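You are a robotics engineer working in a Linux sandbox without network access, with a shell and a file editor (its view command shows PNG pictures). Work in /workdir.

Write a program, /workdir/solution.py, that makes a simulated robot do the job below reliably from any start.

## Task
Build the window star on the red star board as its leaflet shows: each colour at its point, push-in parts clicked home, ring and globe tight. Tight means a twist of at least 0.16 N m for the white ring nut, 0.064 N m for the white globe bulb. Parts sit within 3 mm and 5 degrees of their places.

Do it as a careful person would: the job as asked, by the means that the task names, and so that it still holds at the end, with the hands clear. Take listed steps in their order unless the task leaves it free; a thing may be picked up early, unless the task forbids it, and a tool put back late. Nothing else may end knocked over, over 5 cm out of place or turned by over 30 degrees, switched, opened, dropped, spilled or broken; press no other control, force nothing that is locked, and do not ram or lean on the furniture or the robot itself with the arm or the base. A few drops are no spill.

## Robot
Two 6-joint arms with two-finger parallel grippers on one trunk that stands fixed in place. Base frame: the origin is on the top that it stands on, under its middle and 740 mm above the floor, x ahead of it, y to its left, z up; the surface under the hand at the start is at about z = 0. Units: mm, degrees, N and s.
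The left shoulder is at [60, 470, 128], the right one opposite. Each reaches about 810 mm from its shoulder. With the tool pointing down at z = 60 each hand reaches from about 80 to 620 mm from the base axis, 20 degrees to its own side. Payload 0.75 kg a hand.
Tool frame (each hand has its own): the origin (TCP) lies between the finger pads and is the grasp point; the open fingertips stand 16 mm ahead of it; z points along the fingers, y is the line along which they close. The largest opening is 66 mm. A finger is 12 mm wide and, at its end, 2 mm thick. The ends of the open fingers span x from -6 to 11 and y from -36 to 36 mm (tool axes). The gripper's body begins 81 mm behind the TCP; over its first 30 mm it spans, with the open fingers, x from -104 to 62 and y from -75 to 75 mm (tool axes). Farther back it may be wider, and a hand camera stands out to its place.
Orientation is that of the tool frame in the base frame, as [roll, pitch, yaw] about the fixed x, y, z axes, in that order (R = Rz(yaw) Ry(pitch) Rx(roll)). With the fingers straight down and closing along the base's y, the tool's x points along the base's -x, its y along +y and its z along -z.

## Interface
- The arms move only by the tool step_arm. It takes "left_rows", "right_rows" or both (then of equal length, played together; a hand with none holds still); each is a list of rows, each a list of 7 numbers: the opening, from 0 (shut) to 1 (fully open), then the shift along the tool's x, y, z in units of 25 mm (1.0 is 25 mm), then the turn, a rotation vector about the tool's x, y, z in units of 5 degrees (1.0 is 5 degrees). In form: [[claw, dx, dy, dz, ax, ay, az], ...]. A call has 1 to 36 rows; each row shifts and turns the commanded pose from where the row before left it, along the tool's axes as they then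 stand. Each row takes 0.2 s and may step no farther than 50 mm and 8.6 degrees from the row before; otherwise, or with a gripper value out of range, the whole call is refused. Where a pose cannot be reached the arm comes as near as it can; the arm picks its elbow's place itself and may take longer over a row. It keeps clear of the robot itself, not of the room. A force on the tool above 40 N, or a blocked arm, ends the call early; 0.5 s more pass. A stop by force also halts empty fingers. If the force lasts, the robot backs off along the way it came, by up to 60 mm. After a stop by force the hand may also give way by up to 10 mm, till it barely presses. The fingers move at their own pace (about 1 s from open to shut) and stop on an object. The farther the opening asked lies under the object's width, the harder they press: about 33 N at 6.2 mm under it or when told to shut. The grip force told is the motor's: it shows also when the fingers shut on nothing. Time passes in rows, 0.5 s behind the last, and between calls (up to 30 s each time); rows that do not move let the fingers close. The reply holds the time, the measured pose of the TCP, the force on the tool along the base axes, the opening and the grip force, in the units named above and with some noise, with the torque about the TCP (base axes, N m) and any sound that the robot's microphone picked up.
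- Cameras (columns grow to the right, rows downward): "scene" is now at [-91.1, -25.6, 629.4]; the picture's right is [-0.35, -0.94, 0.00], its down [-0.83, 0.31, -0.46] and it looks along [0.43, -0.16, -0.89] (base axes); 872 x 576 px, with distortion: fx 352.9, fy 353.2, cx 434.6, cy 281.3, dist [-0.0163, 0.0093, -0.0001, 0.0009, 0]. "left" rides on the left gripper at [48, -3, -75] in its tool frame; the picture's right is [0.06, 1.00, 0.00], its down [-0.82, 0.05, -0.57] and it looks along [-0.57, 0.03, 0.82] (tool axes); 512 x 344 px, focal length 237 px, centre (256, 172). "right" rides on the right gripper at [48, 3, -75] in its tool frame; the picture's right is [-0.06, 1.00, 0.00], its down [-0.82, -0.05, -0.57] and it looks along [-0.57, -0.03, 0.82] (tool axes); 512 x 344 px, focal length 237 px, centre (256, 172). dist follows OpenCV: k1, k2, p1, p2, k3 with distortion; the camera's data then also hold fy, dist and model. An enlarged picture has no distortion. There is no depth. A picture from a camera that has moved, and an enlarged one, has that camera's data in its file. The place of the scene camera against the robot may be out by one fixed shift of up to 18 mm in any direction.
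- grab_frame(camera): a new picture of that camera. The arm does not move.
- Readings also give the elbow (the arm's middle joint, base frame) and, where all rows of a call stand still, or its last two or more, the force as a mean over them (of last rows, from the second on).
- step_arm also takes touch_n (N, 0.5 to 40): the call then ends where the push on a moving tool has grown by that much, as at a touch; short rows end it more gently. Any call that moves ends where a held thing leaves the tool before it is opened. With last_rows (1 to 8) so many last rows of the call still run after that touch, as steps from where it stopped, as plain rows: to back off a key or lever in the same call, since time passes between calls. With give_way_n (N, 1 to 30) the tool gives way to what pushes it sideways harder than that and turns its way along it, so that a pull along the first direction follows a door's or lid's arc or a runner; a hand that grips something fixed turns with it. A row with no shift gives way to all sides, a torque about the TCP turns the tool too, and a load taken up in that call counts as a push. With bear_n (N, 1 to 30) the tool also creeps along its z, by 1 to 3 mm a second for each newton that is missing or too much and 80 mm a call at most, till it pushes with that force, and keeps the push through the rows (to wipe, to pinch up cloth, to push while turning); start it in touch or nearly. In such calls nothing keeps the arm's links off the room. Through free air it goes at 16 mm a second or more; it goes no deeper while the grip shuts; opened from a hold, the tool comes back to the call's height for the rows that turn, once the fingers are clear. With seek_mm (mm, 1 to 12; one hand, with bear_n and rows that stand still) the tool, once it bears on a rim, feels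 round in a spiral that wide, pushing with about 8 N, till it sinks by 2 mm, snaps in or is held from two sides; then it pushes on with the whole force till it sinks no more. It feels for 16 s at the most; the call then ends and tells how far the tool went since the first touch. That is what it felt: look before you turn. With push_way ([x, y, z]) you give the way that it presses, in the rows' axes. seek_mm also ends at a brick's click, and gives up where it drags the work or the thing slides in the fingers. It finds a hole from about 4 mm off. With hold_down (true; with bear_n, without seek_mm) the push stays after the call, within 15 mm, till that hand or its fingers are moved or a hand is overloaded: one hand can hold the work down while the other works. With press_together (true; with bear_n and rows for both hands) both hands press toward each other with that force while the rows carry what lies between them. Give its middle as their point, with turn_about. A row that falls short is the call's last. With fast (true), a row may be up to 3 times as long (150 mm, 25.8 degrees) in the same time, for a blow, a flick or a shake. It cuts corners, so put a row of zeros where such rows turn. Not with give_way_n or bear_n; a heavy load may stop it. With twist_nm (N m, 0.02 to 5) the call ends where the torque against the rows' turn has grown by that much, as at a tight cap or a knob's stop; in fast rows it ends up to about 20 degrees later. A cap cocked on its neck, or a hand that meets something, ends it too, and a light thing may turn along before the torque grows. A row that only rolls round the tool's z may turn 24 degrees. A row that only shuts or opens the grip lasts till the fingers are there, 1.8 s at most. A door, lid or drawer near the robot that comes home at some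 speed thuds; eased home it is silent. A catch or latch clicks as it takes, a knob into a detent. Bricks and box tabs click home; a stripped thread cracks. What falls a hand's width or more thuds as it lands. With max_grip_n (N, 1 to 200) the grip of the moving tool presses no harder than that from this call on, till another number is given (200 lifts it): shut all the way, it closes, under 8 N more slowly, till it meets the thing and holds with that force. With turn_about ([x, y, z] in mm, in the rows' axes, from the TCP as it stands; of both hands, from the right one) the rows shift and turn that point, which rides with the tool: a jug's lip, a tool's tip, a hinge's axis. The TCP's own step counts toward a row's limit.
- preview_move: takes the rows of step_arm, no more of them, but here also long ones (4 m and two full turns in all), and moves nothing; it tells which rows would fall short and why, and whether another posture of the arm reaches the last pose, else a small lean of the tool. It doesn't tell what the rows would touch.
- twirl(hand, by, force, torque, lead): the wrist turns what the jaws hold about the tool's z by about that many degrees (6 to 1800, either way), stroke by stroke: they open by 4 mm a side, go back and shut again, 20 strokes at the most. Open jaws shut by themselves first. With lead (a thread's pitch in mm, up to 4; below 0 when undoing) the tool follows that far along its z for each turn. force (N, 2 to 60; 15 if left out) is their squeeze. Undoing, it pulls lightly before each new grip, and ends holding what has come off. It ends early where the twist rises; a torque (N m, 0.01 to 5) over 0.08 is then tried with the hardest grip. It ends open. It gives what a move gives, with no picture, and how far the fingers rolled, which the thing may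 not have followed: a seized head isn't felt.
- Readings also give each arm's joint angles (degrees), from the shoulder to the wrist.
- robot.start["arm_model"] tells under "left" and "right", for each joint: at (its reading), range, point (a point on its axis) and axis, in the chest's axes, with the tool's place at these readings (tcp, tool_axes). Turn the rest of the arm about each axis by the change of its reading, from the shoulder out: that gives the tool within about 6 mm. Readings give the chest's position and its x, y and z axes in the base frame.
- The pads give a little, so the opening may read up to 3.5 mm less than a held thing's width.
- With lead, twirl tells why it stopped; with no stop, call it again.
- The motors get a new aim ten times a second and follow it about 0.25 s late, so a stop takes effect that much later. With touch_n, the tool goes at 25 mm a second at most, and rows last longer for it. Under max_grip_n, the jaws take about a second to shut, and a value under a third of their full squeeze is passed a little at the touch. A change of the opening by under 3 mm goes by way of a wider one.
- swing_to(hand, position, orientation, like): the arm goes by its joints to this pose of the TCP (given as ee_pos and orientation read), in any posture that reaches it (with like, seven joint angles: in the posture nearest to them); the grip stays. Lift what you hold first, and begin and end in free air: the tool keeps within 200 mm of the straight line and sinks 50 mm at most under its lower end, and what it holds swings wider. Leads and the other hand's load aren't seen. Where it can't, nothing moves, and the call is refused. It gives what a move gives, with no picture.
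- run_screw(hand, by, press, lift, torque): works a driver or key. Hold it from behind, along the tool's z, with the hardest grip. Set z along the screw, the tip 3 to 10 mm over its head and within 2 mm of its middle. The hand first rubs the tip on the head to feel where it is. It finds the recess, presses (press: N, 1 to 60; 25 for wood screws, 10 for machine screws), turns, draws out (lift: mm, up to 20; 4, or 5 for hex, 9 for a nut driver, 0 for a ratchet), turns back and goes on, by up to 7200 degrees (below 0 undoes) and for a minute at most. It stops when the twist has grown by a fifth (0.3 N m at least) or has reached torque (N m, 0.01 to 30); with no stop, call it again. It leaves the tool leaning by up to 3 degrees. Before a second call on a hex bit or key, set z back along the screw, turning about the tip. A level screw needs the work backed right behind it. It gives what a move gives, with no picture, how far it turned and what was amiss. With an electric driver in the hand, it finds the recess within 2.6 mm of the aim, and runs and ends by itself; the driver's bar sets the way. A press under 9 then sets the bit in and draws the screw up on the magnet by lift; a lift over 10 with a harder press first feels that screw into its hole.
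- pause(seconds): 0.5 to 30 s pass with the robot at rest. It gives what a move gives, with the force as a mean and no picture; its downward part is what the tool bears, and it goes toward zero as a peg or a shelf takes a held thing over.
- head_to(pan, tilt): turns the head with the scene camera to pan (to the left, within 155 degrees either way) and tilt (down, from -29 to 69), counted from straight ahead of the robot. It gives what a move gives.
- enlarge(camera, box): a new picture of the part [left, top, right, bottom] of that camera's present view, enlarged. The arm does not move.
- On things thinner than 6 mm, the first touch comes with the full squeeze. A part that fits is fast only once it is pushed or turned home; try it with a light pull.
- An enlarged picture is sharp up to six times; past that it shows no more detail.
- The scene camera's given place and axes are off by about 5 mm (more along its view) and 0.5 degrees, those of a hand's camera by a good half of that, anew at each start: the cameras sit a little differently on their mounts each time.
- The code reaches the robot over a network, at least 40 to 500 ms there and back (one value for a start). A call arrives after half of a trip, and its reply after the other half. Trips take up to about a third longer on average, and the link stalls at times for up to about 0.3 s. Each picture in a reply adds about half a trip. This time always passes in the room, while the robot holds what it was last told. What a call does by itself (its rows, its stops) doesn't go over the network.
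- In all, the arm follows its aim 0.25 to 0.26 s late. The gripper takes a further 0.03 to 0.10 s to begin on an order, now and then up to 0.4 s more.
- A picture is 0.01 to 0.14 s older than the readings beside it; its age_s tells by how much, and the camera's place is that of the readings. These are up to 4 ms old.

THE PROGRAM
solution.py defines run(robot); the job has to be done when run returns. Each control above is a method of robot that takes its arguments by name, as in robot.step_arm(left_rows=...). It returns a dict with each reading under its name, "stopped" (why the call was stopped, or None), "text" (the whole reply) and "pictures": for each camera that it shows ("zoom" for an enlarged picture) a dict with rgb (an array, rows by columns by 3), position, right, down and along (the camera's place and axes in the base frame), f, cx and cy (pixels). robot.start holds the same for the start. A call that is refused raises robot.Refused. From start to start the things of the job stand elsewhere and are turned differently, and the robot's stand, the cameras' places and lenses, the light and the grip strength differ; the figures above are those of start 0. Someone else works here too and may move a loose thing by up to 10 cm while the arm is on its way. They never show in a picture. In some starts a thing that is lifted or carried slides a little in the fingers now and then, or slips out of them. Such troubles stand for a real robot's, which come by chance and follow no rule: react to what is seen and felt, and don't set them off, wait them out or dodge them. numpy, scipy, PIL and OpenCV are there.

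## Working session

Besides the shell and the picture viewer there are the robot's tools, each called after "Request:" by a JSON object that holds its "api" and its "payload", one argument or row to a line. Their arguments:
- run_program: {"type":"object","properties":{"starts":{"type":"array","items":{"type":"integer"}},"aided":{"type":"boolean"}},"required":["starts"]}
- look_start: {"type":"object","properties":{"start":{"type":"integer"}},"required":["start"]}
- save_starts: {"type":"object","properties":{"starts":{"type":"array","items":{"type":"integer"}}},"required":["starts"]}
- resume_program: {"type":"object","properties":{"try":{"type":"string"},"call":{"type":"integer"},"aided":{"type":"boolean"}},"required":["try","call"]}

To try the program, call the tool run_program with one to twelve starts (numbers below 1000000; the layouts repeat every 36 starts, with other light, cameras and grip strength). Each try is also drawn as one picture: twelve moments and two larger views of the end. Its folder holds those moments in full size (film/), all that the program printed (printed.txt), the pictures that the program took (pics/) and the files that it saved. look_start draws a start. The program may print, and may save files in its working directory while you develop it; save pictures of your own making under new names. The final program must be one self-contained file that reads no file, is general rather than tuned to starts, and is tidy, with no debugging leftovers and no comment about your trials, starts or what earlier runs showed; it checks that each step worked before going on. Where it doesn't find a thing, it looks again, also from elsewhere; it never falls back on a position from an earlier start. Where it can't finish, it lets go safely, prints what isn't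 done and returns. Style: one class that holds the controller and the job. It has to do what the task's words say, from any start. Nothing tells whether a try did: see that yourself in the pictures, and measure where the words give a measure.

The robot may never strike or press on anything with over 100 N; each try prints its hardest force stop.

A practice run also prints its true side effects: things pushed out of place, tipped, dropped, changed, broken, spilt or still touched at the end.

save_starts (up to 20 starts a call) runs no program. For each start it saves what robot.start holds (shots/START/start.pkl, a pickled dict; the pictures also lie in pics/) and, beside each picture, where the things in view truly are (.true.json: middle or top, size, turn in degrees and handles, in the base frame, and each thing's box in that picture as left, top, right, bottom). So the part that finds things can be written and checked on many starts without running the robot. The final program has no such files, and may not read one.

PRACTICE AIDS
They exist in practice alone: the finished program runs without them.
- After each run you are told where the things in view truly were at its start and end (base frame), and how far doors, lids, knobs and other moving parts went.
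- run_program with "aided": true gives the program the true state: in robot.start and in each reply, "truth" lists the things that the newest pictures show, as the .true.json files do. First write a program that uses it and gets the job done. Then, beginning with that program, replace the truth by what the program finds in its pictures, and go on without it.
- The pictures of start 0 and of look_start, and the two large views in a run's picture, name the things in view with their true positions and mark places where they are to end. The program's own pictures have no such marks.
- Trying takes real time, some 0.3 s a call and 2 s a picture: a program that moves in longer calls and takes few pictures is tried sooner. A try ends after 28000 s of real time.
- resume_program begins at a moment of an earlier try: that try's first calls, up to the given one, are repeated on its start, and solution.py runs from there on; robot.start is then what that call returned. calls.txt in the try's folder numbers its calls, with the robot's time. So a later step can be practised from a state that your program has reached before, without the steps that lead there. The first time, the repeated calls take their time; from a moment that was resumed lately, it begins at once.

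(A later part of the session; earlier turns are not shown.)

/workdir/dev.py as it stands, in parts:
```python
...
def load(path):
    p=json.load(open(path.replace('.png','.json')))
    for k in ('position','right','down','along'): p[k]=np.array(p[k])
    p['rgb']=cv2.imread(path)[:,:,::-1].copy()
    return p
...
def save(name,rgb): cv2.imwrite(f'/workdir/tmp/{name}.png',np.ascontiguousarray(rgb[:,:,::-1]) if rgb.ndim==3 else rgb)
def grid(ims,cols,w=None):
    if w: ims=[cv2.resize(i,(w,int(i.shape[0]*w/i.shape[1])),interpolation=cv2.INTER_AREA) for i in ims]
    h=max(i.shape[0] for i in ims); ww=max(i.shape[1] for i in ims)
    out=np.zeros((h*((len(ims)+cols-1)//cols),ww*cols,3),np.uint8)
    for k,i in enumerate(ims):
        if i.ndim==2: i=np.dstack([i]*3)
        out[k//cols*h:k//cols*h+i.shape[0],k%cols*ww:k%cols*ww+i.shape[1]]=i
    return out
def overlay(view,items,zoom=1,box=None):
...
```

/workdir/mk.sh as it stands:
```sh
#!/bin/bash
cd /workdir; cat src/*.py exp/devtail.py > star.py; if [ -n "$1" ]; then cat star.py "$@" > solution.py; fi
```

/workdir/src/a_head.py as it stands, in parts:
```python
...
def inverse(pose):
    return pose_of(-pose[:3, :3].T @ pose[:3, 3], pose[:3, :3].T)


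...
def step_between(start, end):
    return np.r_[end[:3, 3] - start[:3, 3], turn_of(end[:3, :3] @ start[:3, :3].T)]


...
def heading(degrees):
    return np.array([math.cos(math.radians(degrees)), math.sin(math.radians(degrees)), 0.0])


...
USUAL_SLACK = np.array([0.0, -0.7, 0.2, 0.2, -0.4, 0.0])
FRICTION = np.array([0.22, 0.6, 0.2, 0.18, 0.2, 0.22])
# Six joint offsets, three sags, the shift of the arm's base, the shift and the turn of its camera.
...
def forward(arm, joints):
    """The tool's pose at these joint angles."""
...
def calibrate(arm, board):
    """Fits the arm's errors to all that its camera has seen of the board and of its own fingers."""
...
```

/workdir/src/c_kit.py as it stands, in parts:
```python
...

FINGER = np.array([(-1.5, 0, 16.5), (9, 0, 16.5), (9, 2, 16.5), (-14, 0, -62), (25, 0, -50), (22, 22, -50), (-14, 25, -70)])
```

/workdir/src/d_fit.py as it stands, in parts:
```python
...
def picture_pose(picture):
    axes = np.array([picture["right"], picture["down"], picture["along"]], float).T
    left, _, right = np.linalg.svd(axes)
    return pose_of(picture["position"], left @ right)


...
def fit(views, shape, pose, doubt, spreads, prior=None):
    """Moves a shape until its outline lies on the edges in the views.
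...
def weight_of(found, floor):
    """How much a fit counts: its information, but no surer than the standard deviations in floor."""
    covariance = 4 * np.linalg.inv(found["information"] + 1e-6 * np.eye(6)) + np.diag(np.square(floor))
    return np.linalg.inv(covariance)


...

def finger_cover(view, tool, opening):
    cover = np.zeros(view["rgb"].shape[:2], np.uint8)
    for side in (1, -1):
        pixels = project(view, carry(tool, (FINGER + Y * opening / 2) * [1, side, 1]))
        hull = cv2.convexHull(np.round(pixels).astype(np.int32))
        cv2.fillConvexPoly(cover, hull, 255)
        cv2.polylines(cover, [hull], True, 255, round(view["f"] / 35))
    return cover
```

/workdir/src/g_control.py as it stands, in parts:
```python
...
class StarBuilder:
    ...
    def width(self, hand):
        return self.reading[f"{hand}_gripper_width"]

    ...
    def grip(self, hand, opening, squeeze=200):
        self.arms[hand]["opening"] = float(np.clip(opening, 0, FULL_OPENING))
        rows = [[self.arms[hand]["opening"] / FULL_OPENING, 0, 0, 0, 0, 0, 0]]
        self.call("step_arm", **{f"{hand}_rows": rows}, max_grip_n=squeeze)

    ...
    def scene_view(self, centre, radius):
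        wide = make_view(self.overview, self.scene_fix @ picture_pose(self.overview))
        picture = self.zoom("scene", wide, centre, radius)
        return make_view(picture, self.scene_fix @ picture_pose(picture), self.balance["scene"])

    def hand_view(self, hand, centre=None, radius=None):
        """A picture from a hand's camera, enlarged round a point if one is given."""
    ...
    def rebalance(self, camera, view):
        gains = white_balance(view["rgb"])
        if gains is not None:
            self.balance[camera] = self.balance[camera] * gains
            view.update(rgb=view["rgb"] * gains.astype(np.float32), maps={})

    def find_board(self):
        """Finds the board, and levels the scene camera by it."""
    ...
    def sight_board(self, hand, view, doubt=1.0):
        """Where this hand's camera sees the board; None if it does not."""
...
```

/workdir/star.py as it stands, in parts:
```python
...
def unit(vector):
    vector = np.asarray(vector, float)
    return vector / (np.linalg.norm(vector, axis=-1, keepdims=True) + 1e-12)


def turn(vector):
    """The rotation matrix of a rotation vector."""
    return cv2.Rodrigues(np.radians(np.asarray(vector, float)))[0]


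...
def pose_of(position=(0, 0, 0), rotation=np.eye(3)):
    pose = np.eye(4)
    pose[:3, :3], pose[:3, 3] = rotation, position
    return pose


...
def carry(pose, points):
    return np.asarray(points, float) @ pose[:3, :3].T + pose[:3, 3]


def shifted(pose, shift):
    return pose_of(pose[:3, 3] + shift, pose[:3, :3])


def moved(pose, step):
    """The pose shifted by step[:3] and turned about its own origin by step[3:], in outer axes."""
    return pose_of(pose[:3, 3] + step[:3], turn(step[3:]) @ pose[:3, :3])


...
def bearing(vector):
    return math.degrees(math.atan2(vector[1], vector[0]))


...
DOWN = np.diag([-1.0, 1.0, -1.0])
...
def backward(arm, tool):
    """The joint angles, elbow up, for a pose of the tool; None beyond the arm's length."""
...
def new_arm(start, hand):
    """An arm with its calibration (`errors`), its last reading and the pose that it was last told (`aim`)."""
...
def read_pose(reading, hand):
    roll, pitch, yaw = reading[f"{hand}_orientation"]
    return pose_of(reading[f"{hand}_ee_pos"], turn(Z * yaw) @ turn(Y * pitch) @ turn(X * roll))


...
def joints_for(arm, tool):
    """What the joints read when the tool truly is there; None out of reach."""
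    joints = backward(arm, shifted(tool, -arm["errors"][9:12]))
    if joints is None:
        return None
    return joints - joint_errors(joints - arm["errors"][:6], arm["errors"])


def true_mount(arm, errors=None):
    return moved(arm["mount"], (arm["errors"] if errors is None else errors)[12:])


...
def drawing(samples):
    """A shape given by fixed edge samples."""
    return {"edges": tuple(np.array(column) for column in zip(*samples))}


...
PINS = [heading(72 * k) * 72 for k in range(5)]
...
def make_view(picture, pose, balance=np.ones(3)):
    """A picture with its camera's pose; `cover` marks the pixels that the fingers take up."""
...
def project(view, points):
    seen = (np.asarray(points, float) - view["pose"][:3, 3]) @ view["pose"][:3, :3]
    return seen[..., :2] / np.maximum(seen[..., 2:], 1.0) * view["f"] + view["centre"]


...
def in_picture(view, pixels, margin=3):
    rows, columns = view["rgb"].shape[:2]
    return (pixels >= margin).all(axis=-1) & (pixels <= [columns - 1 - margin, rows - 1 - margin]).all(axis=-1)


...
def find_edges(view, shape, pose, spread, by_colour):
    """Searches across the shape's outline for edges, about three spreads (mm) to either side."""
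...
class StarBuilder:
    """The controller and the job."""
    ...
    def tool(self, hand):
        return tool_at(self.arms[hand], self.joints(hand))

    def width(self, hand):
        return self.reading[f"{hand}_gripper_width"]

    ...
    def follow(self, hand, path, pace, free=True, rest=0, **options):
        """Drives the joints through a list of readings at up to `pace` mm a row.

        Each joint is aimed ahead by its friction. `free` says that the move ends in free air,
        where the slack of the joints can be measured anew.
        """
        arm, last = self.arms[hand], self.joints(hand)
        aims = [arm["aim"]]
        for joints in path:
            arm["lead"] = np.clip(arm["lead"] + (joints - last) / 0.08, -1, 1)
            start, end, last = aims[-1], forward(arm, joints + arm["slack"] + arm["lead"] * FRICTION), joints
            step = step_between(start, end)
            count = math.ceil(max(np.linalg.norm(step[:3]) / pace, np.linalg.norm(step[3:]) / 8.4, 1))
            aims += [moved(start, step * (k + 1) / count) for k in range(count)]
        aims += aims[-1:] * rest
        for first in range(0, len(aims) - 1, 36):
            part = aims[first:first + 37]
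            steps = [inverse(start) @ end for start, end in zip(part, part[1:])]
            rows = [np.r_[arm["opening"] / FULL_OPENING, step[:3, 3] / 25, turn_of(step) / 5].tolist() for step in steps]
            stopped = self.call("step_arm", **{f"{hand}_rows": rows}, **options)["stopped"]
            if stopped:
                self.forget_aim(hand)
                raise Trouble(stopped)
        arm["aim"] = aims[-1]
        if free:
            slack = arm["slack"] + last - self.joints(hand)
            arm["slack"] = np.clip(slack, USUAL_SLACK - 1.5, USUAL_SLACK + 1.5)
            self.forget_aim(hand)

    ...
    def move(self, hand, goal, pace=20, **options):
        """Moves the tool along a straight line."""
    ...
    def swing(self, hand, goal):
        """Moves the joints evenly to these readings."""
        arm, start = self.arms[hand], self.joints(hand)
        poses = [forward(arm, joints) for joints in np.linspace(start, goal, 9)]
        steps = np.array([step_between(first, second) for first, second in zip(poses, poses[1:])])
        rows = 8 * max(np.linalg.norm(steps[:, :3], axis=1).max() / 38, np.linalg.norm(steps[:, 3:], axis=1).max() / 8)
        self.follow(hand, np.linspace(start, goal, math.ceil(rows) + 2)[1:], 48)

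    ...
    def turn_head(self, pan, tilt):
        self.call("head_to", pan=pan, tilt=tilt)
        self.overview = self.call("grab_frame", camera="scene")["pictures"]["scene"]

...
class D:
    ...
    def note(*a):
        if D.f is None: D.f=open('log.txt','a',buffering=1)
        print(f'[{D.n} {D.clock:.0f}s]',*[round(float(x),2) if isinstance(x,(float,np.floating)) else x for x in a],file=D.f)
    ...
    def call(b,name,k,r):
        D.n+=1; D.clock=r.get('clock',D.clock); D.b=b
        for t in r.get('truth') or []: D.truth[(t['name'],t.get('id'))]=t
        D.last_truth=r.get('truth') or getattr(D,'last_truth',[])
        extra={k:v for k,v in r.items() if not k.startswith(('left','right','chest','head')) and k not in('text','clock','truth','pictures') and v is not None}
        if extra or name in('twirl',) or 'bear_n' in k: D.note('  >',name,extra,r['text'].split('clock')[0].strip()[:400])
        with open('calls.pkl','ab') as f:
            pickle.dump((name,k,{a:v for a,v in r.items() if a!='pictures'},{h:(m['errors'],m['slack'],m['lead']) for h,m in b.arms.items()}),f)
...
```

```bash
cd /workdir && sed -i "s/if extra or name in('twirl',) or 'bear_n' in k:/if 'clock' in r and (extra or name in('twirl',) or 'bear_n' in k):/" exp/devtail.py && sed -i 's|(joints - last) / 0.08, -1, 1)|(joints - last) / PRESLIDE, -1, 1)|' src/g_control.py && cat > exp/e4.py <<'EOF'
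PRESLIDE=0.08
def run(robot):
    global PRESLIDE
    b=StarBuilder(robot); rng=np.random.default_rng(int(robot.start['right_ee_pos'][0])); hand='right'; arm=b.arms[hand]; out=[]
    for i in range(36):
        PRESLIDE=0.3
        p=np.array([372,-85,75])+PINS[i%5]*rng.uniform(.7,1); o=bearing(p-arm['shoulder']); var=i%6
        T=pose_of(p,turn(Z*o)@turn(Y*-(15 if rng.random()<.5 or i%5<2 else 0))@DOWN@turn(Z*rng.uniform(-40,40)))
        b.swing(hand,joints_for(arm,shifted(T,Z*45)))
        b.move(hand,shifted(T,Z*15)); b.move(hand,T,6,rest=1)
        E=[carry(T,Z*34)-carry(b.tool(hand),Z*34)]
        T=shifted(T,rng.normal(0,.7,3)*[1,1,0])
        for k in range(6):
            m=carry(T,Z*34)-carry(b.tool(hand),Z*34); E.append(m)
            if k==5: break
            PRESLIDE=[1e3,1e3,1e3,.5,1e3,1e3][var]
            if var==0: b.move(hand,T,rest=1)
            if var in(1,3): b.move(hand,shifted(b.tool(hand),m*[1,1,0]),rest=1)
            if var==2: b.move(hand,shifted(b.tool(hand),m*[1.4,1.4,0]),rest=1)
            if var==5: b.move(hand,shifted(b.tool(hand),m*[.7,.7,0]),rest=1)
            if var==4: T=shifted(T,-Z*1.5); b.move(hand,shifted(b.tool(hand),m*[1,1,0]-Z*1.5),rest=1)
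        out.append((var,o,np.array(E)))
    pickle.dump(out,open('L.pkl','wb'))
EOF
./mk.sh exp/e4.py
cat > exp/fing.py <<'EOF'
import sys; sys.path[:0]=['/workdir']
from dev import *
import star as S
ims=[]
for s in (1,2,3,4):
    st=pickle.load(open(glob.glob(f'runs/007_start{s}/state*.pkl')[0],'rb'))
    for h in ('right','left'):
        print(s,h,st['arms'][h]['errors'])
        fs=sorted(glob.glob(f'runs/007_start{s}/pics/*_{h}.png'))
        if s==2 and h=='right': ims+=[load(f)['rgb'] for f in fs[2:6]]
save('a',grid(ims,2))
EOF
python exp/fing.py
```

```text
1 right [ -0.27  -0.15   0.24   0.88  -1.3    1.91   0.05  -0.33  -0.04 -10.32  -0.18   0.91  -1.95   1.47   3.87  -0.12  -0.37   0.01]
1 left [ 0.27  0.07  0.19 -1.23 -0.51 -0.58  0.02 -0.03 -0.18 -8.64 -0.82 -0.83 -3.84 -1.53  2.52 -0.26  0.01  0.02]
2 right [ 0.06 -0.13  0.22  1.64 -1.19  1.72  0.05 -0.34  0.07 -4.51 -5.02  2.06 -1.68 -2.94  0.35 -0.11 -0.13  0.04]
2 left [ -0.8    0.08   0.29   0.34  -0.3    2.29  -0.    -0.13   0.02 -11.5   -3.03  -0.3   -0.8   -0.95   1.18  -0.2    0.21  -0.01]
3 right [-0.93 -0.34  0.46  4.44 -1.38 -2.1  -0.03 -0.38  0.09 -2.08  1.3   2.93  3.5   1.97 -1.58  0.06 -0.15 -0.04]
3 left [-0.39 -0.19  0.02 -0.26 -0.6  -2.12  0.03 -0.15  0.18 -9.72  5.86  0.68  3.13  2.16 -1.48  0.16 -0.14  0.  ]
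4 right [-1.06 -0.3   0.35  3.1  -0.97 -1.15 -0.01 -0.39  0.01  1.01  5.92  2.77 -1.13 -2.33 -3.3  -0.1  -0.32  0.01]
4 left [-0.06 -0.06  0.26 -0.1  -0.62 -3.05  0.01 -0.11  0.13  2.92  8.81 -0.23 -2.75 -0.88  0.43 -0.06  0.29  0.04]
```

Request:
{"api": "run_program", "payload": {
  "starts": [2,3]
}}

```text
start 2: the program ran to its end; ended at 363 s after 288 calls; force stops 0; side effects: none; picture: runs/008_start2/film.png
truly, at the start (base frame, mm): gold star middle [389.0, 194.0, 19.0], turned -80.0 degrees; silver reflector cup middle [267.0, -398.0, 18.0], turned 180.0 degrees; silver reflector cup middle [199.0, -285.0, 7.0], turned -73.0 degrees; silver reflector cup middle [487.0, -564.0, 7.0], turned 27.0 degrees; silver reflector cup middle [181.0, -410.0, 7.0], turned 148.0 degrees; silver reflector cup middle [430.0, -244.0, 18.0], turned 70.0 degrees; glass fuse middle [184.0, -161.0, 3.0], turned 98.0 degrees; white lamp holder middle [262.0, -473.0, 36.0], turned 163.0 degrees; white ring nut middle [367.0, -334.0, 17.0], turned -15.0 degrees; white globe bulb middle [294.0, -576.0, 30.0], turned -159.0 degrees; green lamp sleeve middle [321.0, -266.0, 31.0], turned -11.0 degrees; yellow push-in bulb middle [451.0, -301.0, 38.0], turned -92.0 degrees; green lamp sleeve middle [317.0, -477.0, 31.0], turned -163.0 degrees; red push-in bulb middle [226.0, -203.0, 27.0], turned -170.0 degrees; green lamp sleeve middle [282.0, -337.0, 31.0], turned 135.0 degrees; blue push-in bulb middle [516.0, -365.0, 38.0], turned 139.0 degrees
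truly, at the end (base frame, mm): gold star middle [389.0, 194.0, 19.0], turned -80.0 degrees; silver reflector cup middle [267.0, -398.0, 18.0], turned 180.0 degrees; silver reflector cup middle [199.0, -285.0, 7.0], turned -73.0 degrees; silver reflector cup middle [487.0, -564.0, 7.0], turned 27.0 degrees; silver reflector cup middle [181.0, -410.0, 7.0], turned 148.0 degrees; silver reflector cup middle [430.0, -244.0, 18.0], turned 70.0 degrees; glass fuse middle [184.0, -161.0, 3.0], turned 98.0 degrees; white lamp holder middle [262.0, -473.0, 36.0], turned 163.0 degrees; white ring nut middle [367.0, -334.0, 17.0], turned -15.0 degrees; white globe bulb middle [294.0, -576.0, 30.0], turned -159.0 degrees; green lamp sleeve middle [321.0, -266.0, 31.0], turned -11.0 degrees; yellow push-in bulb middle [451.0, -301.0, 38.0], turned -92.0 degrees; green lamp sleeve middle [317.0, -477.0, 31.0], turned -163.0 degrees; red push-in bulb middle [226.0, -203.0, 27.0], turned -170.0 degrees; green lamp sleeve middle [282.0, -337.0, 31.0], turned 135.0 degrees; blue push-in bulb middle [516.0, -365.0, 38.0], turned 139.0 degrees

start 3: the program ran to its end; ended at 370 s after 288 calls; force stops 0; side effects: none; picture: runs/008_start3/film.png
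truly, at the start (base frame, mm): gold star middle [404.0, 210.0, 19.0], turned -90.0 degrees; silver reflector cup middle [230.0, -522.0, 14.0], turned -166.0 degrees; silver reflector cup middle [211.0, -191.0, 7.0], turned 142.0 degrees; silver reflector cup middle [309.0, -526.0, 18.0], turned 26.0 degrees; silver reflector cup middle [209.0, -322.0, 7.0], turned -77.0 degrees; silver reflector cup middle [299.0, -430.0, 18.0], turned 8.0 degrees; glass fuse middle [213.0, 25.0, 3.0], turned 44.0 degrees; white lamp holder middle [335.0, -365.0, 36.0], turned -29.0 degrees; white ring nut middle [109.0, -298.0, 6.0], turned 102.0 degrees; white globe bulb middle [508.0, -422.0, 41.0], turned 75.0 degrees; green lamp sleeve middle [393.0, -332.0, 31.0], turned 118.0 degrees; yellow push-in bulb middle [268.0, -374.0, 38.0], turned -119.0 degrees; green lamp sleeve middle [327.0, -289.0, 31.0], turned -173.0 degrees; red push-in bulb middle [495.0, -512.0, 38.0], turned -153.0 degrees; green lamp sleeve middle [217.0, -252.0, 20.0], turned -58.0 degrees; blue push-in bulb middle [430.0, -241.0, 38.0], turned 79.0 degrees
truly, at the end (base frame, mm): gold star middle [404.0, 210.0, 19.0], turned -90.0 degrees; silver reflector cup middle [230.0, -522.0, 14.0], turned -166.0 degrees; silver reflector cup middle [211.0, -191.0, 7.0], turned 142.0 degrees; silver reflector cup middle [309.0, -526.0, 18.0], turned 26.0 degrees; silver reflector cup middle [209.0, -322.0, 7.0], turned -77.0 degrees; silver reflector cup middle [299.0, -430.0, 18.0], turned 8.0 degrees; glass fuse middle [213.0, 25.0, 3.0], turned 44.0 degrees; white lamp holder middle [335.0, -365.0, 36.0], turned -29.0 degrees; white ring nut middle [109.0, -298.0, 6.0], turned 102.0 degrees; white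 globe bulb middle [508.0, -422.0, 41.0], turned 75.0 degrees; green lamp sleeve middle [393.0, -332.0, 31.0], turned 118.0 degrees; yellow push-in bulb middle [268.0, -374.0, 38.0], turned -119.0 degrees; green lamp sleeve middle [327.0, -289.0, 31.0], turned -173.0 degrees; red push-in bulb middle [495.0, -512.0, 38.0], turned -153.0 degrees; green lamp sleeve middle [217.0, -252.0, 20.0], turned -58.0 degrees; blue push-in bulb middle [430.0, -241.0, 38.0], turned 79.0 degrees
```

```bash
cd /workdir && python - <<'EOF'
from dev import *
L=sum([pickle.load(open(f,'rb')) for f in glob.glob('runs/008*/L.pkl')],[])
for v in range(6):
    E=np.array([np.hypot(e[:,0],e[:,1]) for a,o,e in L if a==v]); print(v,'rms',np.sqrt((E**2).mean(0)),'max',E.max(0),'reach.5',(np.minimum.accumulate(E[:,1:],1)<.5).mean(0), 'z',np.array([e[:,2] for a,o,e in L if a==v]).std(0)[[0,-1]])
EOF
```

```text
0 rms [1.18 1.94 2.07 2.32 1.75 1.51 1.47] max [2.06 3.2  4.13 3.25 2.78 2.55 2.93] reach.5 [0.   0.   0.   0.08 0.42 0.58] z [0.73 1.2 ]
1 rms [1.1  1.5  1.69 1.71 1.34 0.99 0.96] max [1.98 2.16 3.35 3.05 1.94 1.5  1.5 ] reach.5 [0.   0.   0.   0.17 0.25 0.25] z [0.91 1.45]
2 rms [0.73 1.24 1.28 1.59 1.59 1.34 1.08] max [1.36 2.22 1.79 2.73 2.9  2.02 1.91] reach.5 [0.08 0.08 0.08 0.08 0.17 0.5 ] z [0.45 1.6 ]
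3 rms [1.3  1.71 1.61 1.38 1.6  1.15 1.  ] max [2.14 2.7  3.02 2.31 2.64 1.84 1.86] reach.5 [0.17 0.25 0.25 0.25 0.25 0.33] z [0.77 0.61]
4 rms [1.28 1.72 1.62 1.45 0.9  0.77 0.78] max [2.   2.98 2.87 3.43 1.99 1.64 1.13] reach.5 [0.   0.08 0.33 0.5  0.67 0.67] z [0.77 1.66]
5 rms [1.27 1.32 1.38 1.63 1.73 1.55 1.16] max [2.   2.02 2.33 2.74 2.72 2.35 2.61] reach.5 [0.17 0.25 0.25 0.25 0.33 0.58] z [0.92 1.27]
```

View /workdir/tmp/a.png

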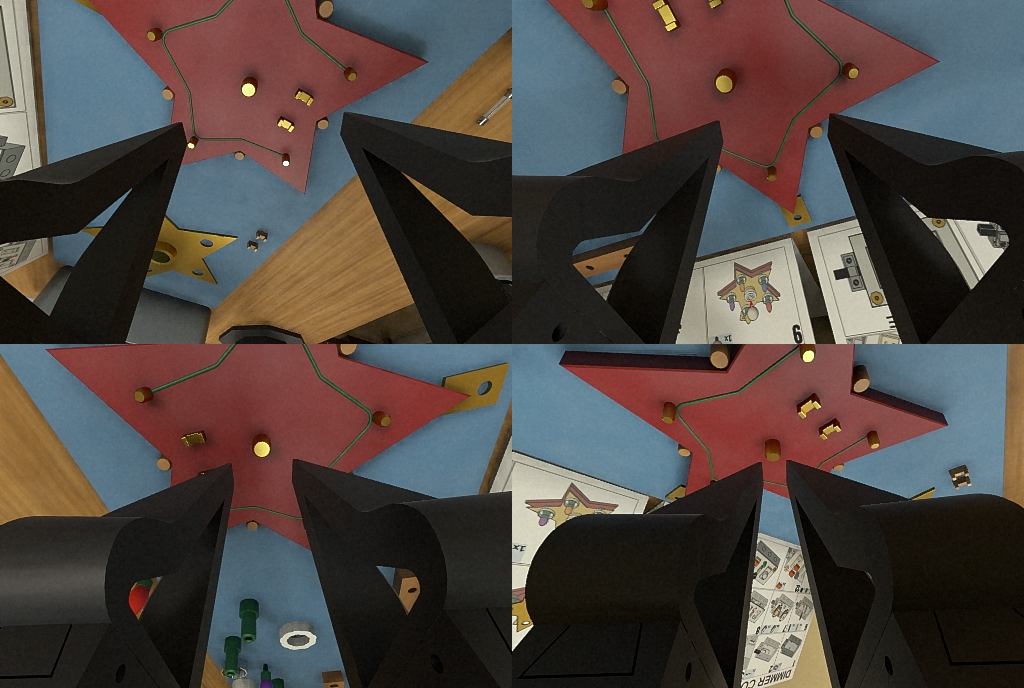

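```bash
cd /workdir && python - <<'EOF'
from dev import *
import star as S
L=sum([pickle.load(open(f,'rb')) for f in glob.glob('runs/008*/L.pkl')],[])
for v in (1,4):
  for a,o,e in L:
    if a==v:
        e=e[1:]@S.turn(S.Z*o); print(v,'rad',e[:,0].round(1),'tan',e[:,1].round(1),'z',e[:,2].round(1))
EOF
```

```text
1 rad [-1.8  1.1  1.6  1.7  0.  -0.2] tan [0.2 0.5 0.5 0.5 0.5 0.4] z [-0.4  4.5  4.7  5.4  5.4  5.3]
1 rad [-0.   0.1  0.3  0.2  0.3  0.3] tan [ 2.2  2.2  2.3 -0.3 -0.8 -0.8] z [1.8 2.1 2.5 2.7 2.9 3. ]
1 rad [ 1.3  2.6  2.4  0.2  0.1 -0.1] tan [ 0.9 -0.3 -0.4 -0.3 -0.4 -0.4] z [0.9 3.2 5.  5.5 5.4 5.4]
1 rad [-0.2  0.   0.5  0.6  0.9  1.4] tan [ 1.6  1.1  0.2 -0.1 -0.5 -0.5] z [-0.4  1.3  2.9  3.1  4.3  4.5]
1 rad [-0.5 -0.3  0.4  0.6  0.7  0.9] tan [-0.5 -0.5 -0.6 -0.6 -0.5 -0.4] z [-2.  -1.7 -0.6 -0.4 -0.1  1.4]
1 rad [0.8 1.  1.2 1.8 1.1 0.1] tan [ 1.5  0.8  0.3 -0.3 -0.5 -0.6] z [0.5 1.8 2.3 5.4 6.5 6.6]
1 rad [-0.6  1.   1.1  1.7  0.8  0.6] tan [ 1.2  0.1 -0.  -0.3 -0.1 -0.3] z [0.  2.9 3.1 3.5 5.1 5. ]
1 rad [0.4 0.6 0.5 1.  1.4 1.3] tan [-0.4 -0.4 -0.4 -0.4 -0.4 -0.3] z [0.6 0.8 1.2 3.  4.8 5. ]
1 rad [0.7 0.9 1.2 1.6 0.8 0.6] tan [ 1.4  1.4  1.4  0.9 -0.1 -0.3] z [1.1 3.  3.5 5.2 6.  5.8]
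1 rad [-1.4  0.7  0.9  0.9  1.2  1.4] tan [ 0.4  0.7  0.8  1.   0.9 -0.2] z [-0.1  2.6  2.9  3.   3.8  5.8]
1 rad [ 1.1  1.6  2.7  0.8  0.1 -0.6] tan [-1.2 -3.  -1.3 -0.3  0.8  0.8] z [0.5 3.2 6.4 6.6 6.9 7. ]
1 rad [ 0.7  1.   1.5  1.9 -0.2 -0.5] tan [-1.  -0.6  0.6  0.5  0.8  0.8] z [0.1 1.5 3.8 6.2 5.6 5.4]
4 rad [-0.4  0.7  0.2 -0.   0.3  0.2] tan [-2.3 -2.2 -0.4 -0.4 -0.4 -0.4] z [ 0.3  0.5 -0.3 -0.4 -0.3  0.5]
4 rad [ 1.   1.9  2.7  1.2 -0.5 -0.9] tan [ 0.8  1.9  2.1 -0.   0.1  0. ] z [0.1 2.1 5.4 5.4 5.9 4.3]
4 rad [-0.4  1.1  1.3  1.9  1.6 -0.6] tan [ 0.4  0.2  0.3 -0.5 -0.4 -0.5] z [-0.3  0.7  1.   3.5  4.1  5.1]
4 rad [-0.5  0.1 -0.5 -0.  -0.3  0. ] tan [-0.3 -0.2 -0.2 -0.1 -0.5 -0.7] z [-0.6 -0.6 -0.2  0.  -0.3 -0.4]
4 rad [-0.1 -0.2 -0.4 -0.2  0.2  0.3] tan [ 0.6  1.1 -0.1 -1.  -1.1 -1. ] z [0.2 0.9 1.  0.3 0.2 1.1]
4 rad [-0.7 -0.8  0.9  0.6  0.5 -0.1] tan [ 0.2 -0.7 -0.8 -0.8 -0.8 -0.7] z [-0.  -0.   1.   1.1  1.   1.4]
4 rad [ 0.9  0.1 -0.1 -0.5 -0.  -0.2] tan [ 1.7  1.9  2.1  0.  -0.  -0.5] z [2.  1.3 1.5 0.6 0.7 0.8]
4 rad [-1.5  0.5  0.3  0.3 -0.2  0.2] tan [ 2.6  0.9  0.3 -0.3 -0.3 -0.5] z [-0.3  2.   1.   0.5 -0.5 -0.2]
4 rad [-0.3  0.7  0.5  0.2  0.4 -0.5] tan [ 2.7  2.8  1.5  0.3  0.2 -0.6] z [0.2 0.8 1.  0.5 1.3 0.9]
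4 rad [-0.1 -0.2 -0.5  0.4  0.2 -0.5] tan [ 2.1 -0.5 -0.5 -0.7 -0.7 -1. ] z [1.6 1.2 0.7 1.3 0.2 0.6]
4 rad [-0.5  0.3  0.3 -0.1 -0.4 -0.4] tan [ 1.4  1.1  1.1  0.4  0.  -0.1] z [-0.5 -1.  -0.3  0.1 -0.1 -0.4]
4 rad [-0.1  0.   0.4  0.2 -0.2 -0.5] tan [-0.6 -0.7 -0.7 -0.8 -0.6 -0.7] z [-0.   0.8  0.9  0.7  0.4  0.7]
```

```bash
cd /workdir && cat >> dev.py <<'EOF'
def calls(run):
    out=[]
    with open(f'/workdir/runs/{run}/calls.pkl','rb') as f:
        while True:
            try: out.append(pickle.load(f))
            except EOFError: return out
def plot(series,w=420,h=300,lim=None,line=False,title=''):
    im=np.full((h,w,3),255,np.uint8); A=np.concatenate(series)
    lo,hi=(A.min(0),A.max(0)) if lim is None else map(np.array,lim)
    f=lambda p:((np.array(p)-lo)/(hi-lo)*[w-20,-(h-20)]+[10,h-10]).astype(int)
    cv2.line(im,tuple(f([lo[0],0])),tuple(f([hi[0],0])),(200,200,200)); cv2.line(im,tuple(f([0,lo[1]])),tuple(f([0,hi[1]])),(200,200,200))
    for k,s in enumerate(series):
        c=[(220,0,0),(0,0,220),(0,150,0),(200,120,0),(150,0,150),(0,150,150)][k%6]
        if line: cv2.polylines(im,[f(s).astype(np.int32)],False,c,1,cv2.LINE_AA)
        for p in f(s): cv2.circle(im,tuple(p),1,c,-1)
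    cv2.putText(im,f'{title} x {lo[0]:.1f}..{hi[0]:.1f} y {lo[1]:.1f}..{hi[1]:.1f}',(5,14),0,.45,(0,0,0),1,cv2.LINE_AA); cv2.rectangle(im,(0,0),(w-1,h-1),(0,0,0))
    return im
EOF
cat > tmp/v.py <<'EOF'
import sys; sys.path[:0]=['/workdir']
from dev import *
import star as S
Q=[];A=[]
for s in (2,3):
    st=pickle.load(open(f'shots/{s}/start.pkl','rb')); arm=S.new_arm(st,'right'); aim=S.pose_of(arm['read'][:3,3]+[3,0,-1],S.DOWN); q=[];a=[]
    for n,k,r,_ in calls(f'008_start{s}'):
        for row in k['right_rows']: aim=aim@S.pose_of(np.array(row[1:4])*25,S.turn(np.array(row[4:])*5))
        a.append(S.backward(arm,aim)); q.append(S.backward(arm,S.read_pose(r,'right')))
    Q.append(np.array(q));A.append(np.array(a))
ims=[plot([np.c_[np.clip(np.diff(q[:,j]),-1.5,1.5),(a-q)[1:,j]] for q,a in zip(Q,A)],title=f'j{j}') for j in range(6)]
ims+=[plot([np.c_[np.arange(64),(A[0]-Q[0])[:64,j]],np.c_[np.arange(1,64),np.clip(np.diff(A[0][:64,j]),-1,1)]],line=True,title=f'j{j}') for j in (1,2,4)]
save('a',grid(ims,3))
EOF
python tmp/v.py
```

```text
(no output)
```

View /workdir/tmp/a.png

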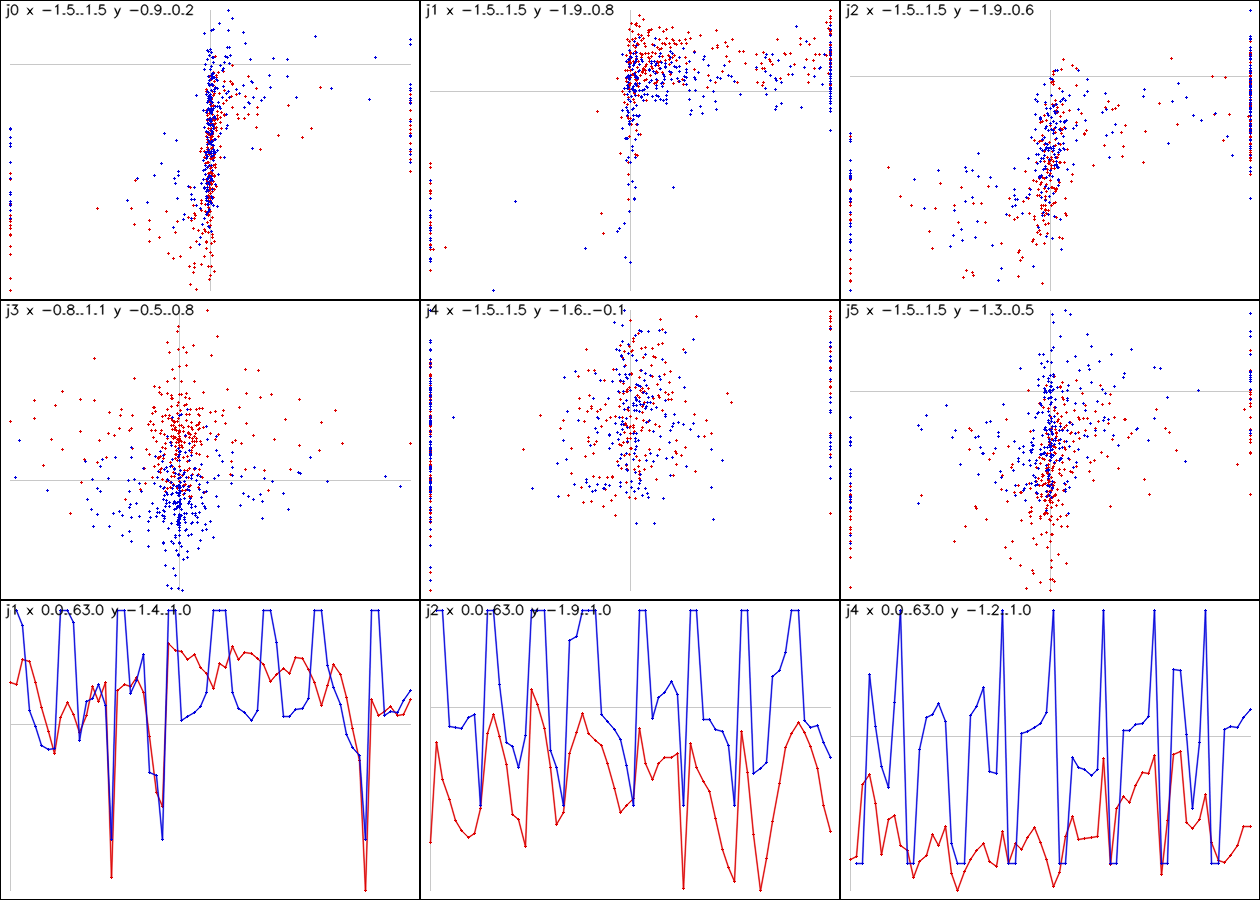

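```bash
cd /workdir && cat > exp/fing.py <<'EOF'
import sys; sys.path[:0]=['/workdir']
from dev import *
import star as S
from scipy.optimize import least_squares
data=[]
for s in (1,2,3,4):
    st=pickle.load(open(glob.glob(f'runs/007_start{s}/state*.pkl')[0],'rb')); C=calls(f'007_start{s}')
    for h in ('right','left'):
        fs=sorted(glob.glob(f'runs/007_start{s}/pics/*_{h}.png'))[1:7]
        ws=[C[i-1][2][h+'_gripper_width'] for i,c in enumerate(C) if c[0]=='grab_frame' and c[1]['camera']==h]
        data.append((S.true_mount(st['arms'][h]),[(load(f),w) for f,w in zip(fs,ws)]))
def lines(m,w):
    x1,x2,z,x3,x4,y4,yt,g=m; out=[]
    for sd in (1,-1):
        f=lambda p:(np.array(p)+[0,w/2+g,0])*[1,sd,1]
        for a,b,n in (((x1,0,z),(x2,0,z),(0,-1,1)),((x1,0,z),(x3,0,-45),(-1,-1,0)),((x2,yt,z),(x4,y4,-15),(1,0,.5))):
            a,b=f(a),f(b)
            out+=[(a+(b-a)*t,S.unit(b-a),S.unit(np.array(n)*[1,sd,1]),'any') for t in np.linspace(.15,.85,10)]
    return S.drawing(out)
m=np.array([-1.5,9,16.5,-11,14,10,1,0.]); dm=np.zeros((8,6))
for spread in (1.5,1,.5,.4):
    obs=[]
    for k,(M,ps) in enumerate(data):
        for p,w in ps:
            v=S.make_view(p,S.moved(M,dm[k])); sh=lines(m,w); keep=S.in_picture(v,S.project(v,sh['edges'][0])); e=S.find_edges(v,sh,np.eye(4),spread,False)
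            q=e['quality']/(1+(e['places']/e['width']/2)**2); i=q.argmax(1); ar=np.arange(len(i))
            obs.append((k,v,w,keep,e['pixels']+e['across']*e['places'][ar,i][:,None],e['across'],q[ar,i]))
    def res(x):
        m=x[:8]; d=x[8:].reshape(8,6); r=[(d/[.7,.7,.7,.1,.1,.1]).ravel()*3]; cache={}
        for k,v,w,keep,uv,n,q in obs:
            v['pose']=S.moved(data[k][0],d[k])
            if 0 not in cache: cache[0]=lines(m,0)['edges'][0]
            P=cache[0]+np.repeat([1,-1],30)[:,None]*S.Y*w/2
            r.append(((S.project(v,P[keep])-uv)*n).sum(1)*q)
        return np.concatenate(r)
    o=least_squares(res,np.r_[m,dm.ravel()],loss='soft_l1',max_nfev=12); m=o.x[:8]; dm=o.x[8:].reshape(8,6); print(m,np.median(abs(o.fun)))
print(dm)
save('a',grid([overlay(o[1],[(lines(m,o[2]),np.eye(4))]) for o in obs[1:5]],2))
EOF
python exp/fing.py
```

```text
[ -1.81   8.11  17.21 -12.02  15.26  12.15   1.11   0.44] 0.21417697232423005
[ -1.84   8.27  17.53 -12.22  14.93  14.28   0.61   0.46] 0.2019833721769128
[ -1.6    8.39  17.04 -12.03  14.85  14.81   0.89   0.31] 0.19773729198984846
[ -1.44   8.45  16.68 -11.85  14.85  14.94   1.19   0.2 ] 0.18603659259763158
[[-0.04 -0.04  0.1  -0.11 -0.    0.06]
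 [-0.02  0.28  2.07  0.03  0.   -0.16]
 [ 0.16 -0.22 -0.63 -0.01 -0.    0.06]
 [ 0.17  0.13  1.11  0.02  0.01 -0.  ]
 [-0.24 -0.11 -0.6  -0.01 -0.01 -0.  ]
 [-0.13  0.13 -0.25  0.01  0.   -0.04]
 [ 0.06  0.05 -0.02  0.01  0.   -0.  ]
 [ 0.02  0.33  0.08  0.04  0.   -0.09]]
```

View /workdir/tmp/a.png

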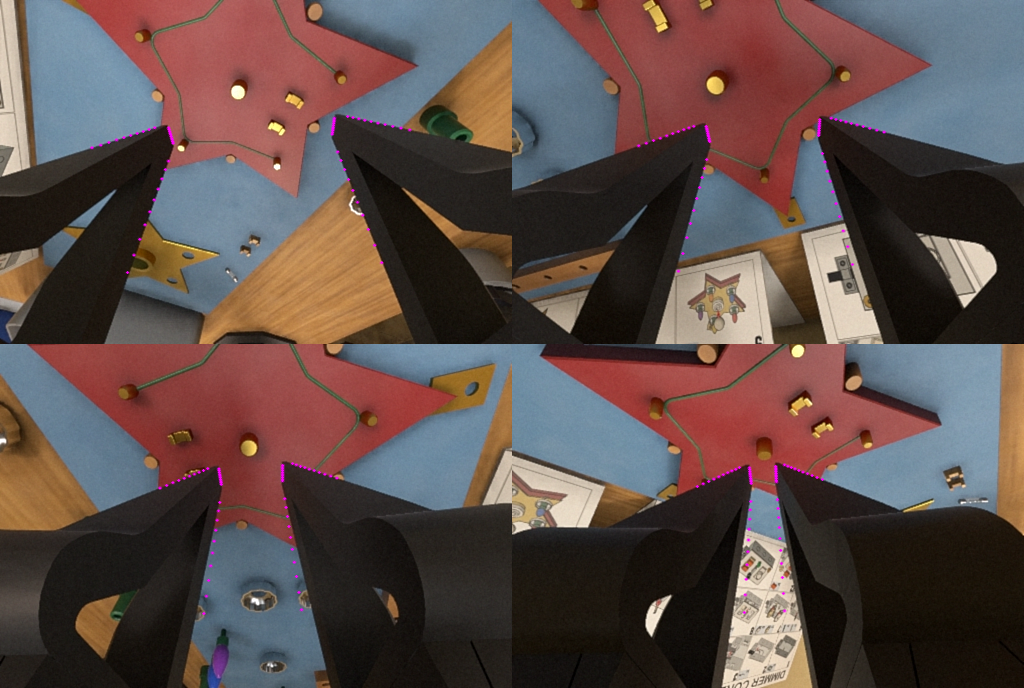

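```bash
cd /workdir && sed -i 's/x1,x2,z,x3,x4,y4,yt,g=m/x1,x2,z,x3,x4,y4,yt,g,y3=m/; s/(x3,0,-45)/(x3,y3,-45)/; s/m=np.array(\[-1.5,9,16.5,-11,14,10,1,0.\])/m=np.array([-1.5,8.5,16.5,-15,15,15,1,0.,2.])/; s/x\[:8\]/x[:9]/g; s/x\[8:\]/x[9:]/g' exp/fing.py && python exp/fing.py
```

```text
[ -1.21   8.58  15.83 -21.55  14.75  15.57   1.99  -0.07   5.29] 0.11390529605337318
[ -1.23   8.57  15.82 -23.24  14.73  15.57   1.97  -0.08   6.12] 0.10309627601592301
[ -1.23   8.57  15.82 -23.33  14.73  15.55   2.    -0.08   6.17] 0.10730046614074851
[ -1.23   8.56  15.81 -23.33  14.74  15.54   2.01  -0.08   6.18] 0.10721464505777707
[[-0.07  0.17  0.11 -0.01  0.    0.03]
 [-0.04  0.21  2.09 -0.    0.   -0.09]
 [ 0.15 -0.19 -0.62 -0.01 -0.    0.06]
 [ 0.16 -0.01  1.09 -0.02  0.01  0.02]
 [-0.14  0.04 -0.78  0.03 -0.01 -0.02]
 [-0.07  0.1  -0.35  0.01 -0.   -0.03]
 [ 0.04  0.11 -0.01  0.02  0.   -0.01]
 [ 0.    0.25  0.09  0.01  0.   -0.05]]
```

```bash
cd /workdir && python - <<'EOF'
s=open('src/c_kit.py').read()
s=s[:s.index('FINGER = ')]
open('src/c_kit.py','w').write(s)
s=open('src/d_fit.py').read()
s=s[:s.index('def finger_cover')]+'''def finger_corners(opening):
    """The outline of each finger as the hand's camera sees it, in the tool's frame."""
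    corners = np.array([(-32.5, 8.7, -70), (-1.2, 0, 15.8), (8.6, 0, 15.8), (8.6, 2, 15.8), (15.9, 18.2, -21),
                        (15.9, 120, -21), (-32.5, 120, -70)])
    return [(corners + Y * opening / 2) * [1, side, 1] for side in (1, -1)]


def finger_drawing(opening):
    return drawing([(start + (end - start) * share, unit(end - start), X + Y, "any")
                    for corners in finger_corners(opening)
                    for start, end in (corners[[1, 0]], corners[[1, 2]], corners[[3, 4]])
                    for share in np.linspace(0.15, 0.7, 10)])


def finger_cover(view, tool, opening):
    cover = np.zeros(view["rgb"].shape[:2], np.uint8)
    for corners in finger_corners(opening):
        pixels = np.round(project(view, carry(tool, corners))).astype(np.int32)
        cv2.fillPoly(cover, [pixels], 255)
        cv2.polylines(cover, [pixels], True, 255, round(view["f"] / 35))
    return cover


'''
open('src/d_fit.py','w').write(s)
s=open('src/a_head.py').read()
s=s.replace('FRICTION = np.array([0.22, 0.6, 0.2, 0.18, 0.2, 0.22])','FRICTION = np.array([0.17, 0.7, 0.38, 0.0, 0.0, 0.1])')
open('src/a_head.py','w').write(s)
s=open('src/g_control.py').read()
s=s.replace('PRESLIDE','0.1')
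s+='''    def sight_fingers(self, hand, view):
        """Measures where the camera sits on the hand."""
        arm = self.arms[hand]
        inside = dict(view, pose=true_mount(arm), cover=None)
        found = fit([inside], finger_drawing(self.width(hand)), np.eye(4), [3, 3, 3, 0.3, 0.3, 0.3], [3, 2, 1, 0.5, 0.4])
        D.note('fingers', step_between(np.eye(4), found["pose"]), found["share"])  #dev
        if found["share"] > 0.6:
            arm["sightings"].append({"joints": None, "seen": inverse(inside["pose"]) @ found["pose"],
                                     "weight": weight_of(found, [0.2, 0.2, 0.2, 0.2, 0.2, 0.2])})
            calibrate(arm, self.board)
            view["pose"] = self.tool(hand) @ true_mount(arm)
            view["cover"] = finger_cover(view, self.tool(hand), self.width(hand))

'''
open('src/g_control.py','w').write(s)
EOF
cat > exp/e5.py <<'EOF'
def run(robot):
    b=StarBuilder(robot); hand='right'; arm=b.arms[hand]; out=[]
    b.move('right',pose_of([250,-500,330],DOWN),45)
    b.find_board(); o=bearing(b.board[:3,3]-arm['shoulder'])
    for i,(back,z,tilt,roll) in enumerate([(0,150,0,0),(20,130,5,-70),(-30,100,0,70),(130,120,20,0)]):
        T=pose_of(b.board[:3,3]-heading(o)*back+Z*z,turn(Z*o)@turn(Y*-tilt)@DOWN@turn(Z*roll))
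        b.swing(hand,joints_for(arm,T))
        v=b.hand_view(hand); b.rebalance(hand,v); b.sight_fingers(hand,v); b.sight_board(hand,v,[6,4,2,2][i])
    eye=(b.scene_fix@picture_pose(b.overview))[:3,3]
    c=np.array([330,-150,280.]); d=unit(c-eye); z=unit(-Z+d*d[2]); R=np.c_[-d,np.cross(z,-d),z]
    for roll in (0,90,-90,45):
        T=pose_of(c+z*100,R@turn(Z*roll)); q=joints_for(arm,T); D.note(q)
        q[4]=min(q[4],122)
        b.swing(hand,q); out.append((b.scene_view(c,150),b.tool(hand)))
    for roll,w in ((0,66),(0,20)):
        T=pose_of([400,-100,330],turn(Z*45)@turn(Y*-140)@DOWN); q=joints_for(arm,T); D.note(q)
        q=np.array([40,-10,110,60,100,0.]) 
        q=np.array([30,-10,110,-110,110,0.]) if forward(arm,[30,-10,110,-110,110,0.])[1,2]>0 else np.array([30,-10,110,110,110,0.])
        b.swing(hand,q); b.grip(hand,w); out.append((b.scene_view(carry(b.tool(hand),Z*-80),150),b.tool(hand)))
    pickle.dump(out,open('L.pkl','wb'))
EOF
./mk.sh exp/e5.py
```

```text
(no output)
```

Request:
{"api": "run_program", "payload": {
  "starts": [2]
}}

```text
start 2: the program ran to its end; ended at 46 s after 28 calls; force stops 0; side effects: none; picture: runs/009_start2/film.png
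truly, at the start (base frame, mm): gold star middle [389.0, 194.0, 19.0], turned -80.0 degrees; silver reflector cup middle [267.0, -398.0, 18.0], turned 180.0 degrees; silver reflector cup middle [199.0, -285.0, 7.0], turned -73.0 degrees; silver reflector cup middle [487.0, -564.0, 7.0], turned 27.0 degrees; silver reflector cup middle [181.0, -410.0, 7.0], turned 148.0 degrees; silver reflector cup middle [430.0, -244.0, 18.0], turned 70.0 degrees; glass fuse middle [184.0, -161.0, 3.0], turned 98.0 degrees; white lamp holder middle [262.0, -473.0, 36.0], turned 163.0 degrees; white ring nut middle [367.0, -334.0, 17.0], turned -15.0 degrees; white globe bulb middle [294.0, -576.0, 30.0], turned -159.0 degrees; green lamp sleeve middle [321.0, -266.0, 31.0], turned -11.0 degrees; yellow push-in bulb middle [451.0, -301.0, 38.0], turned -92.0 degrees; green lamp sleeve middle [317.0, -477.0, 31.0], turned -163.0 degrees; red push-in bulb middle [226.0, -203.0, 27.0], turned -170.0 degrees; green lamp sleeve middle [282.0, -337.0, 31.0], turned 135.0 degrees; blue push-in bulb middle [516.0, -365.0, 38.0], turned 139.0 degrees
truly, at the end (base frame, mm): gold star middle [389.0, 194.0, 19.0], turned -80.0 degrees; silver reflector cup middle [267.0, -398.0, 18.0], turned 180.0 degrees; silver reflector cup middle [199.0, -285.0, 7.0], turned -73.0 degrees; silver reflector cup middle [487.0, -564.0, 7.0], turned 27.0 degrees; silver reflector cup middle [181.0, -410.0, 7.0], turned 148.0 degrees; silver reflector cup middle [430.0, -244.0, 18.0], turned 70.0 degrees; glass fuse middle [184.0, -161.0, 3.0], turned 98.0 degrees; white lamp holder middle [262.0, -473.0, 36.0], turned 163.0 degrees; white ring nut middle [367.0, -334.0, 17.0], turned -15.0 degrees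; white globe bulb middle [294.0, -576.0, 30.0], turned -159.0 degrees; green lamp sleeve middle [321.0, -266.0, 31.0], turned -11.0 degrees; yellow push-in bulb middle [451.0, -301.0, 38.0], turned -92.0 degrees; green lamp sleeve middle [317.0, -477.0, 31.0], turned -163.0 degrees; red push-in bulb middle [226.0, -203.0, 27.0], turned -170.0 degrees; green lamp sleeve middle [282.0, -337.0, 31.0], turned 135.0 degrees; blue push-in bulb middle [516.0, -365.0, 38.0], turned 139.0 degrees
```

```bash
cd /workdir && cat runs/009_start2/log.txt; cat > tmp/v.py <<'EOF'
import sys; sys.path[:0]=['/workdir']
from dev import *
import star as S, itertools
ims=[]
for v,T in pickle.load(open('runs/009_start2/L.pkl','rb')):
    im=np.clip(255*(v['rgb']/200)**.55,0,255).astype(np.uint8).copy()
    for box in [((-104,62),(-75,75),(-111,-81))]:
        P=np.array(list(itertools.product(*box))); uv=S.project(v,S.carry(T,P)).astype(int)
        for i in range(8):
            for k in (1,2,4):
                if not i&k: cv2.line(im,tuple(uv[i]),tuple(uv[i|k]),(255,0,255),1,cv2.LINE_AA)
    for a,c in zip(np.eye(3),((255,0,0),(0,255,0),(0,0,255))):
        uv=S.project(v,S.carry(T,[[0,0,0],a*30])).astype(int); cv2.line(im,tuple(uv[0]),tuple(uv[1]),c,2)
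    ims.append(im)
save('a',grid([ims[i] for i in (0,1,2,4)],2))
EOF
python tmp/v.py
```

```text
[6 3s] board [367.39 -84.93  12.25] [-0.1  -0.1   0.56] 0.86
[8 8s] fingers [ 1.59  2.99  0.66 -0.01  0.12 -0.28] 1.0
[8 8s] sight [ 8.89 -6.2  -1.2  -1.25  0.19  2.17] 0.94 123.22
[10 11s] fingers [ 0.03 -0.02  0.   -0.01  0.1  -0.14] 1.0
[10 11s] sight [ 0.11  1.16 -0.54 -0.56 -1.01 -0.43] 0.97 114.57
[12 16s] fingers [ 0.02  0.05 -0.01 -0.09  0.07 -0.09] 1.0
[12 16s] sight [-0.66 -0.33  0.89 -0.06 -0.02 -0.12] 0.95 98.79
[14 19s] fingers [-0.01  0.02  0.03 -0.15  0.07 -0.11] 0.95
[14 19s] sight [-0.16  0.71  1.27  0.04 -0.15 -0.14] 0.95 155.84
[14 19s] [ 42.29  19.55  77.22  33.11 104.44  60.11]
[16 23s] [ 42.29  19.55  77.22  33.11 104.44 150.11]
[18 26s] [ 42.29  19.55  77.22  33.11 104.44 -29.89]
[20 32s] [ 42.29  19.55  77.22  33.11 104.44 105.11]
[22 37s] [  48.2    21.64  112.49 -179.41   95.4   175.76]
[25 43s] [  48.2    21.64  112.49 -179.41   95.4   175.76]
```

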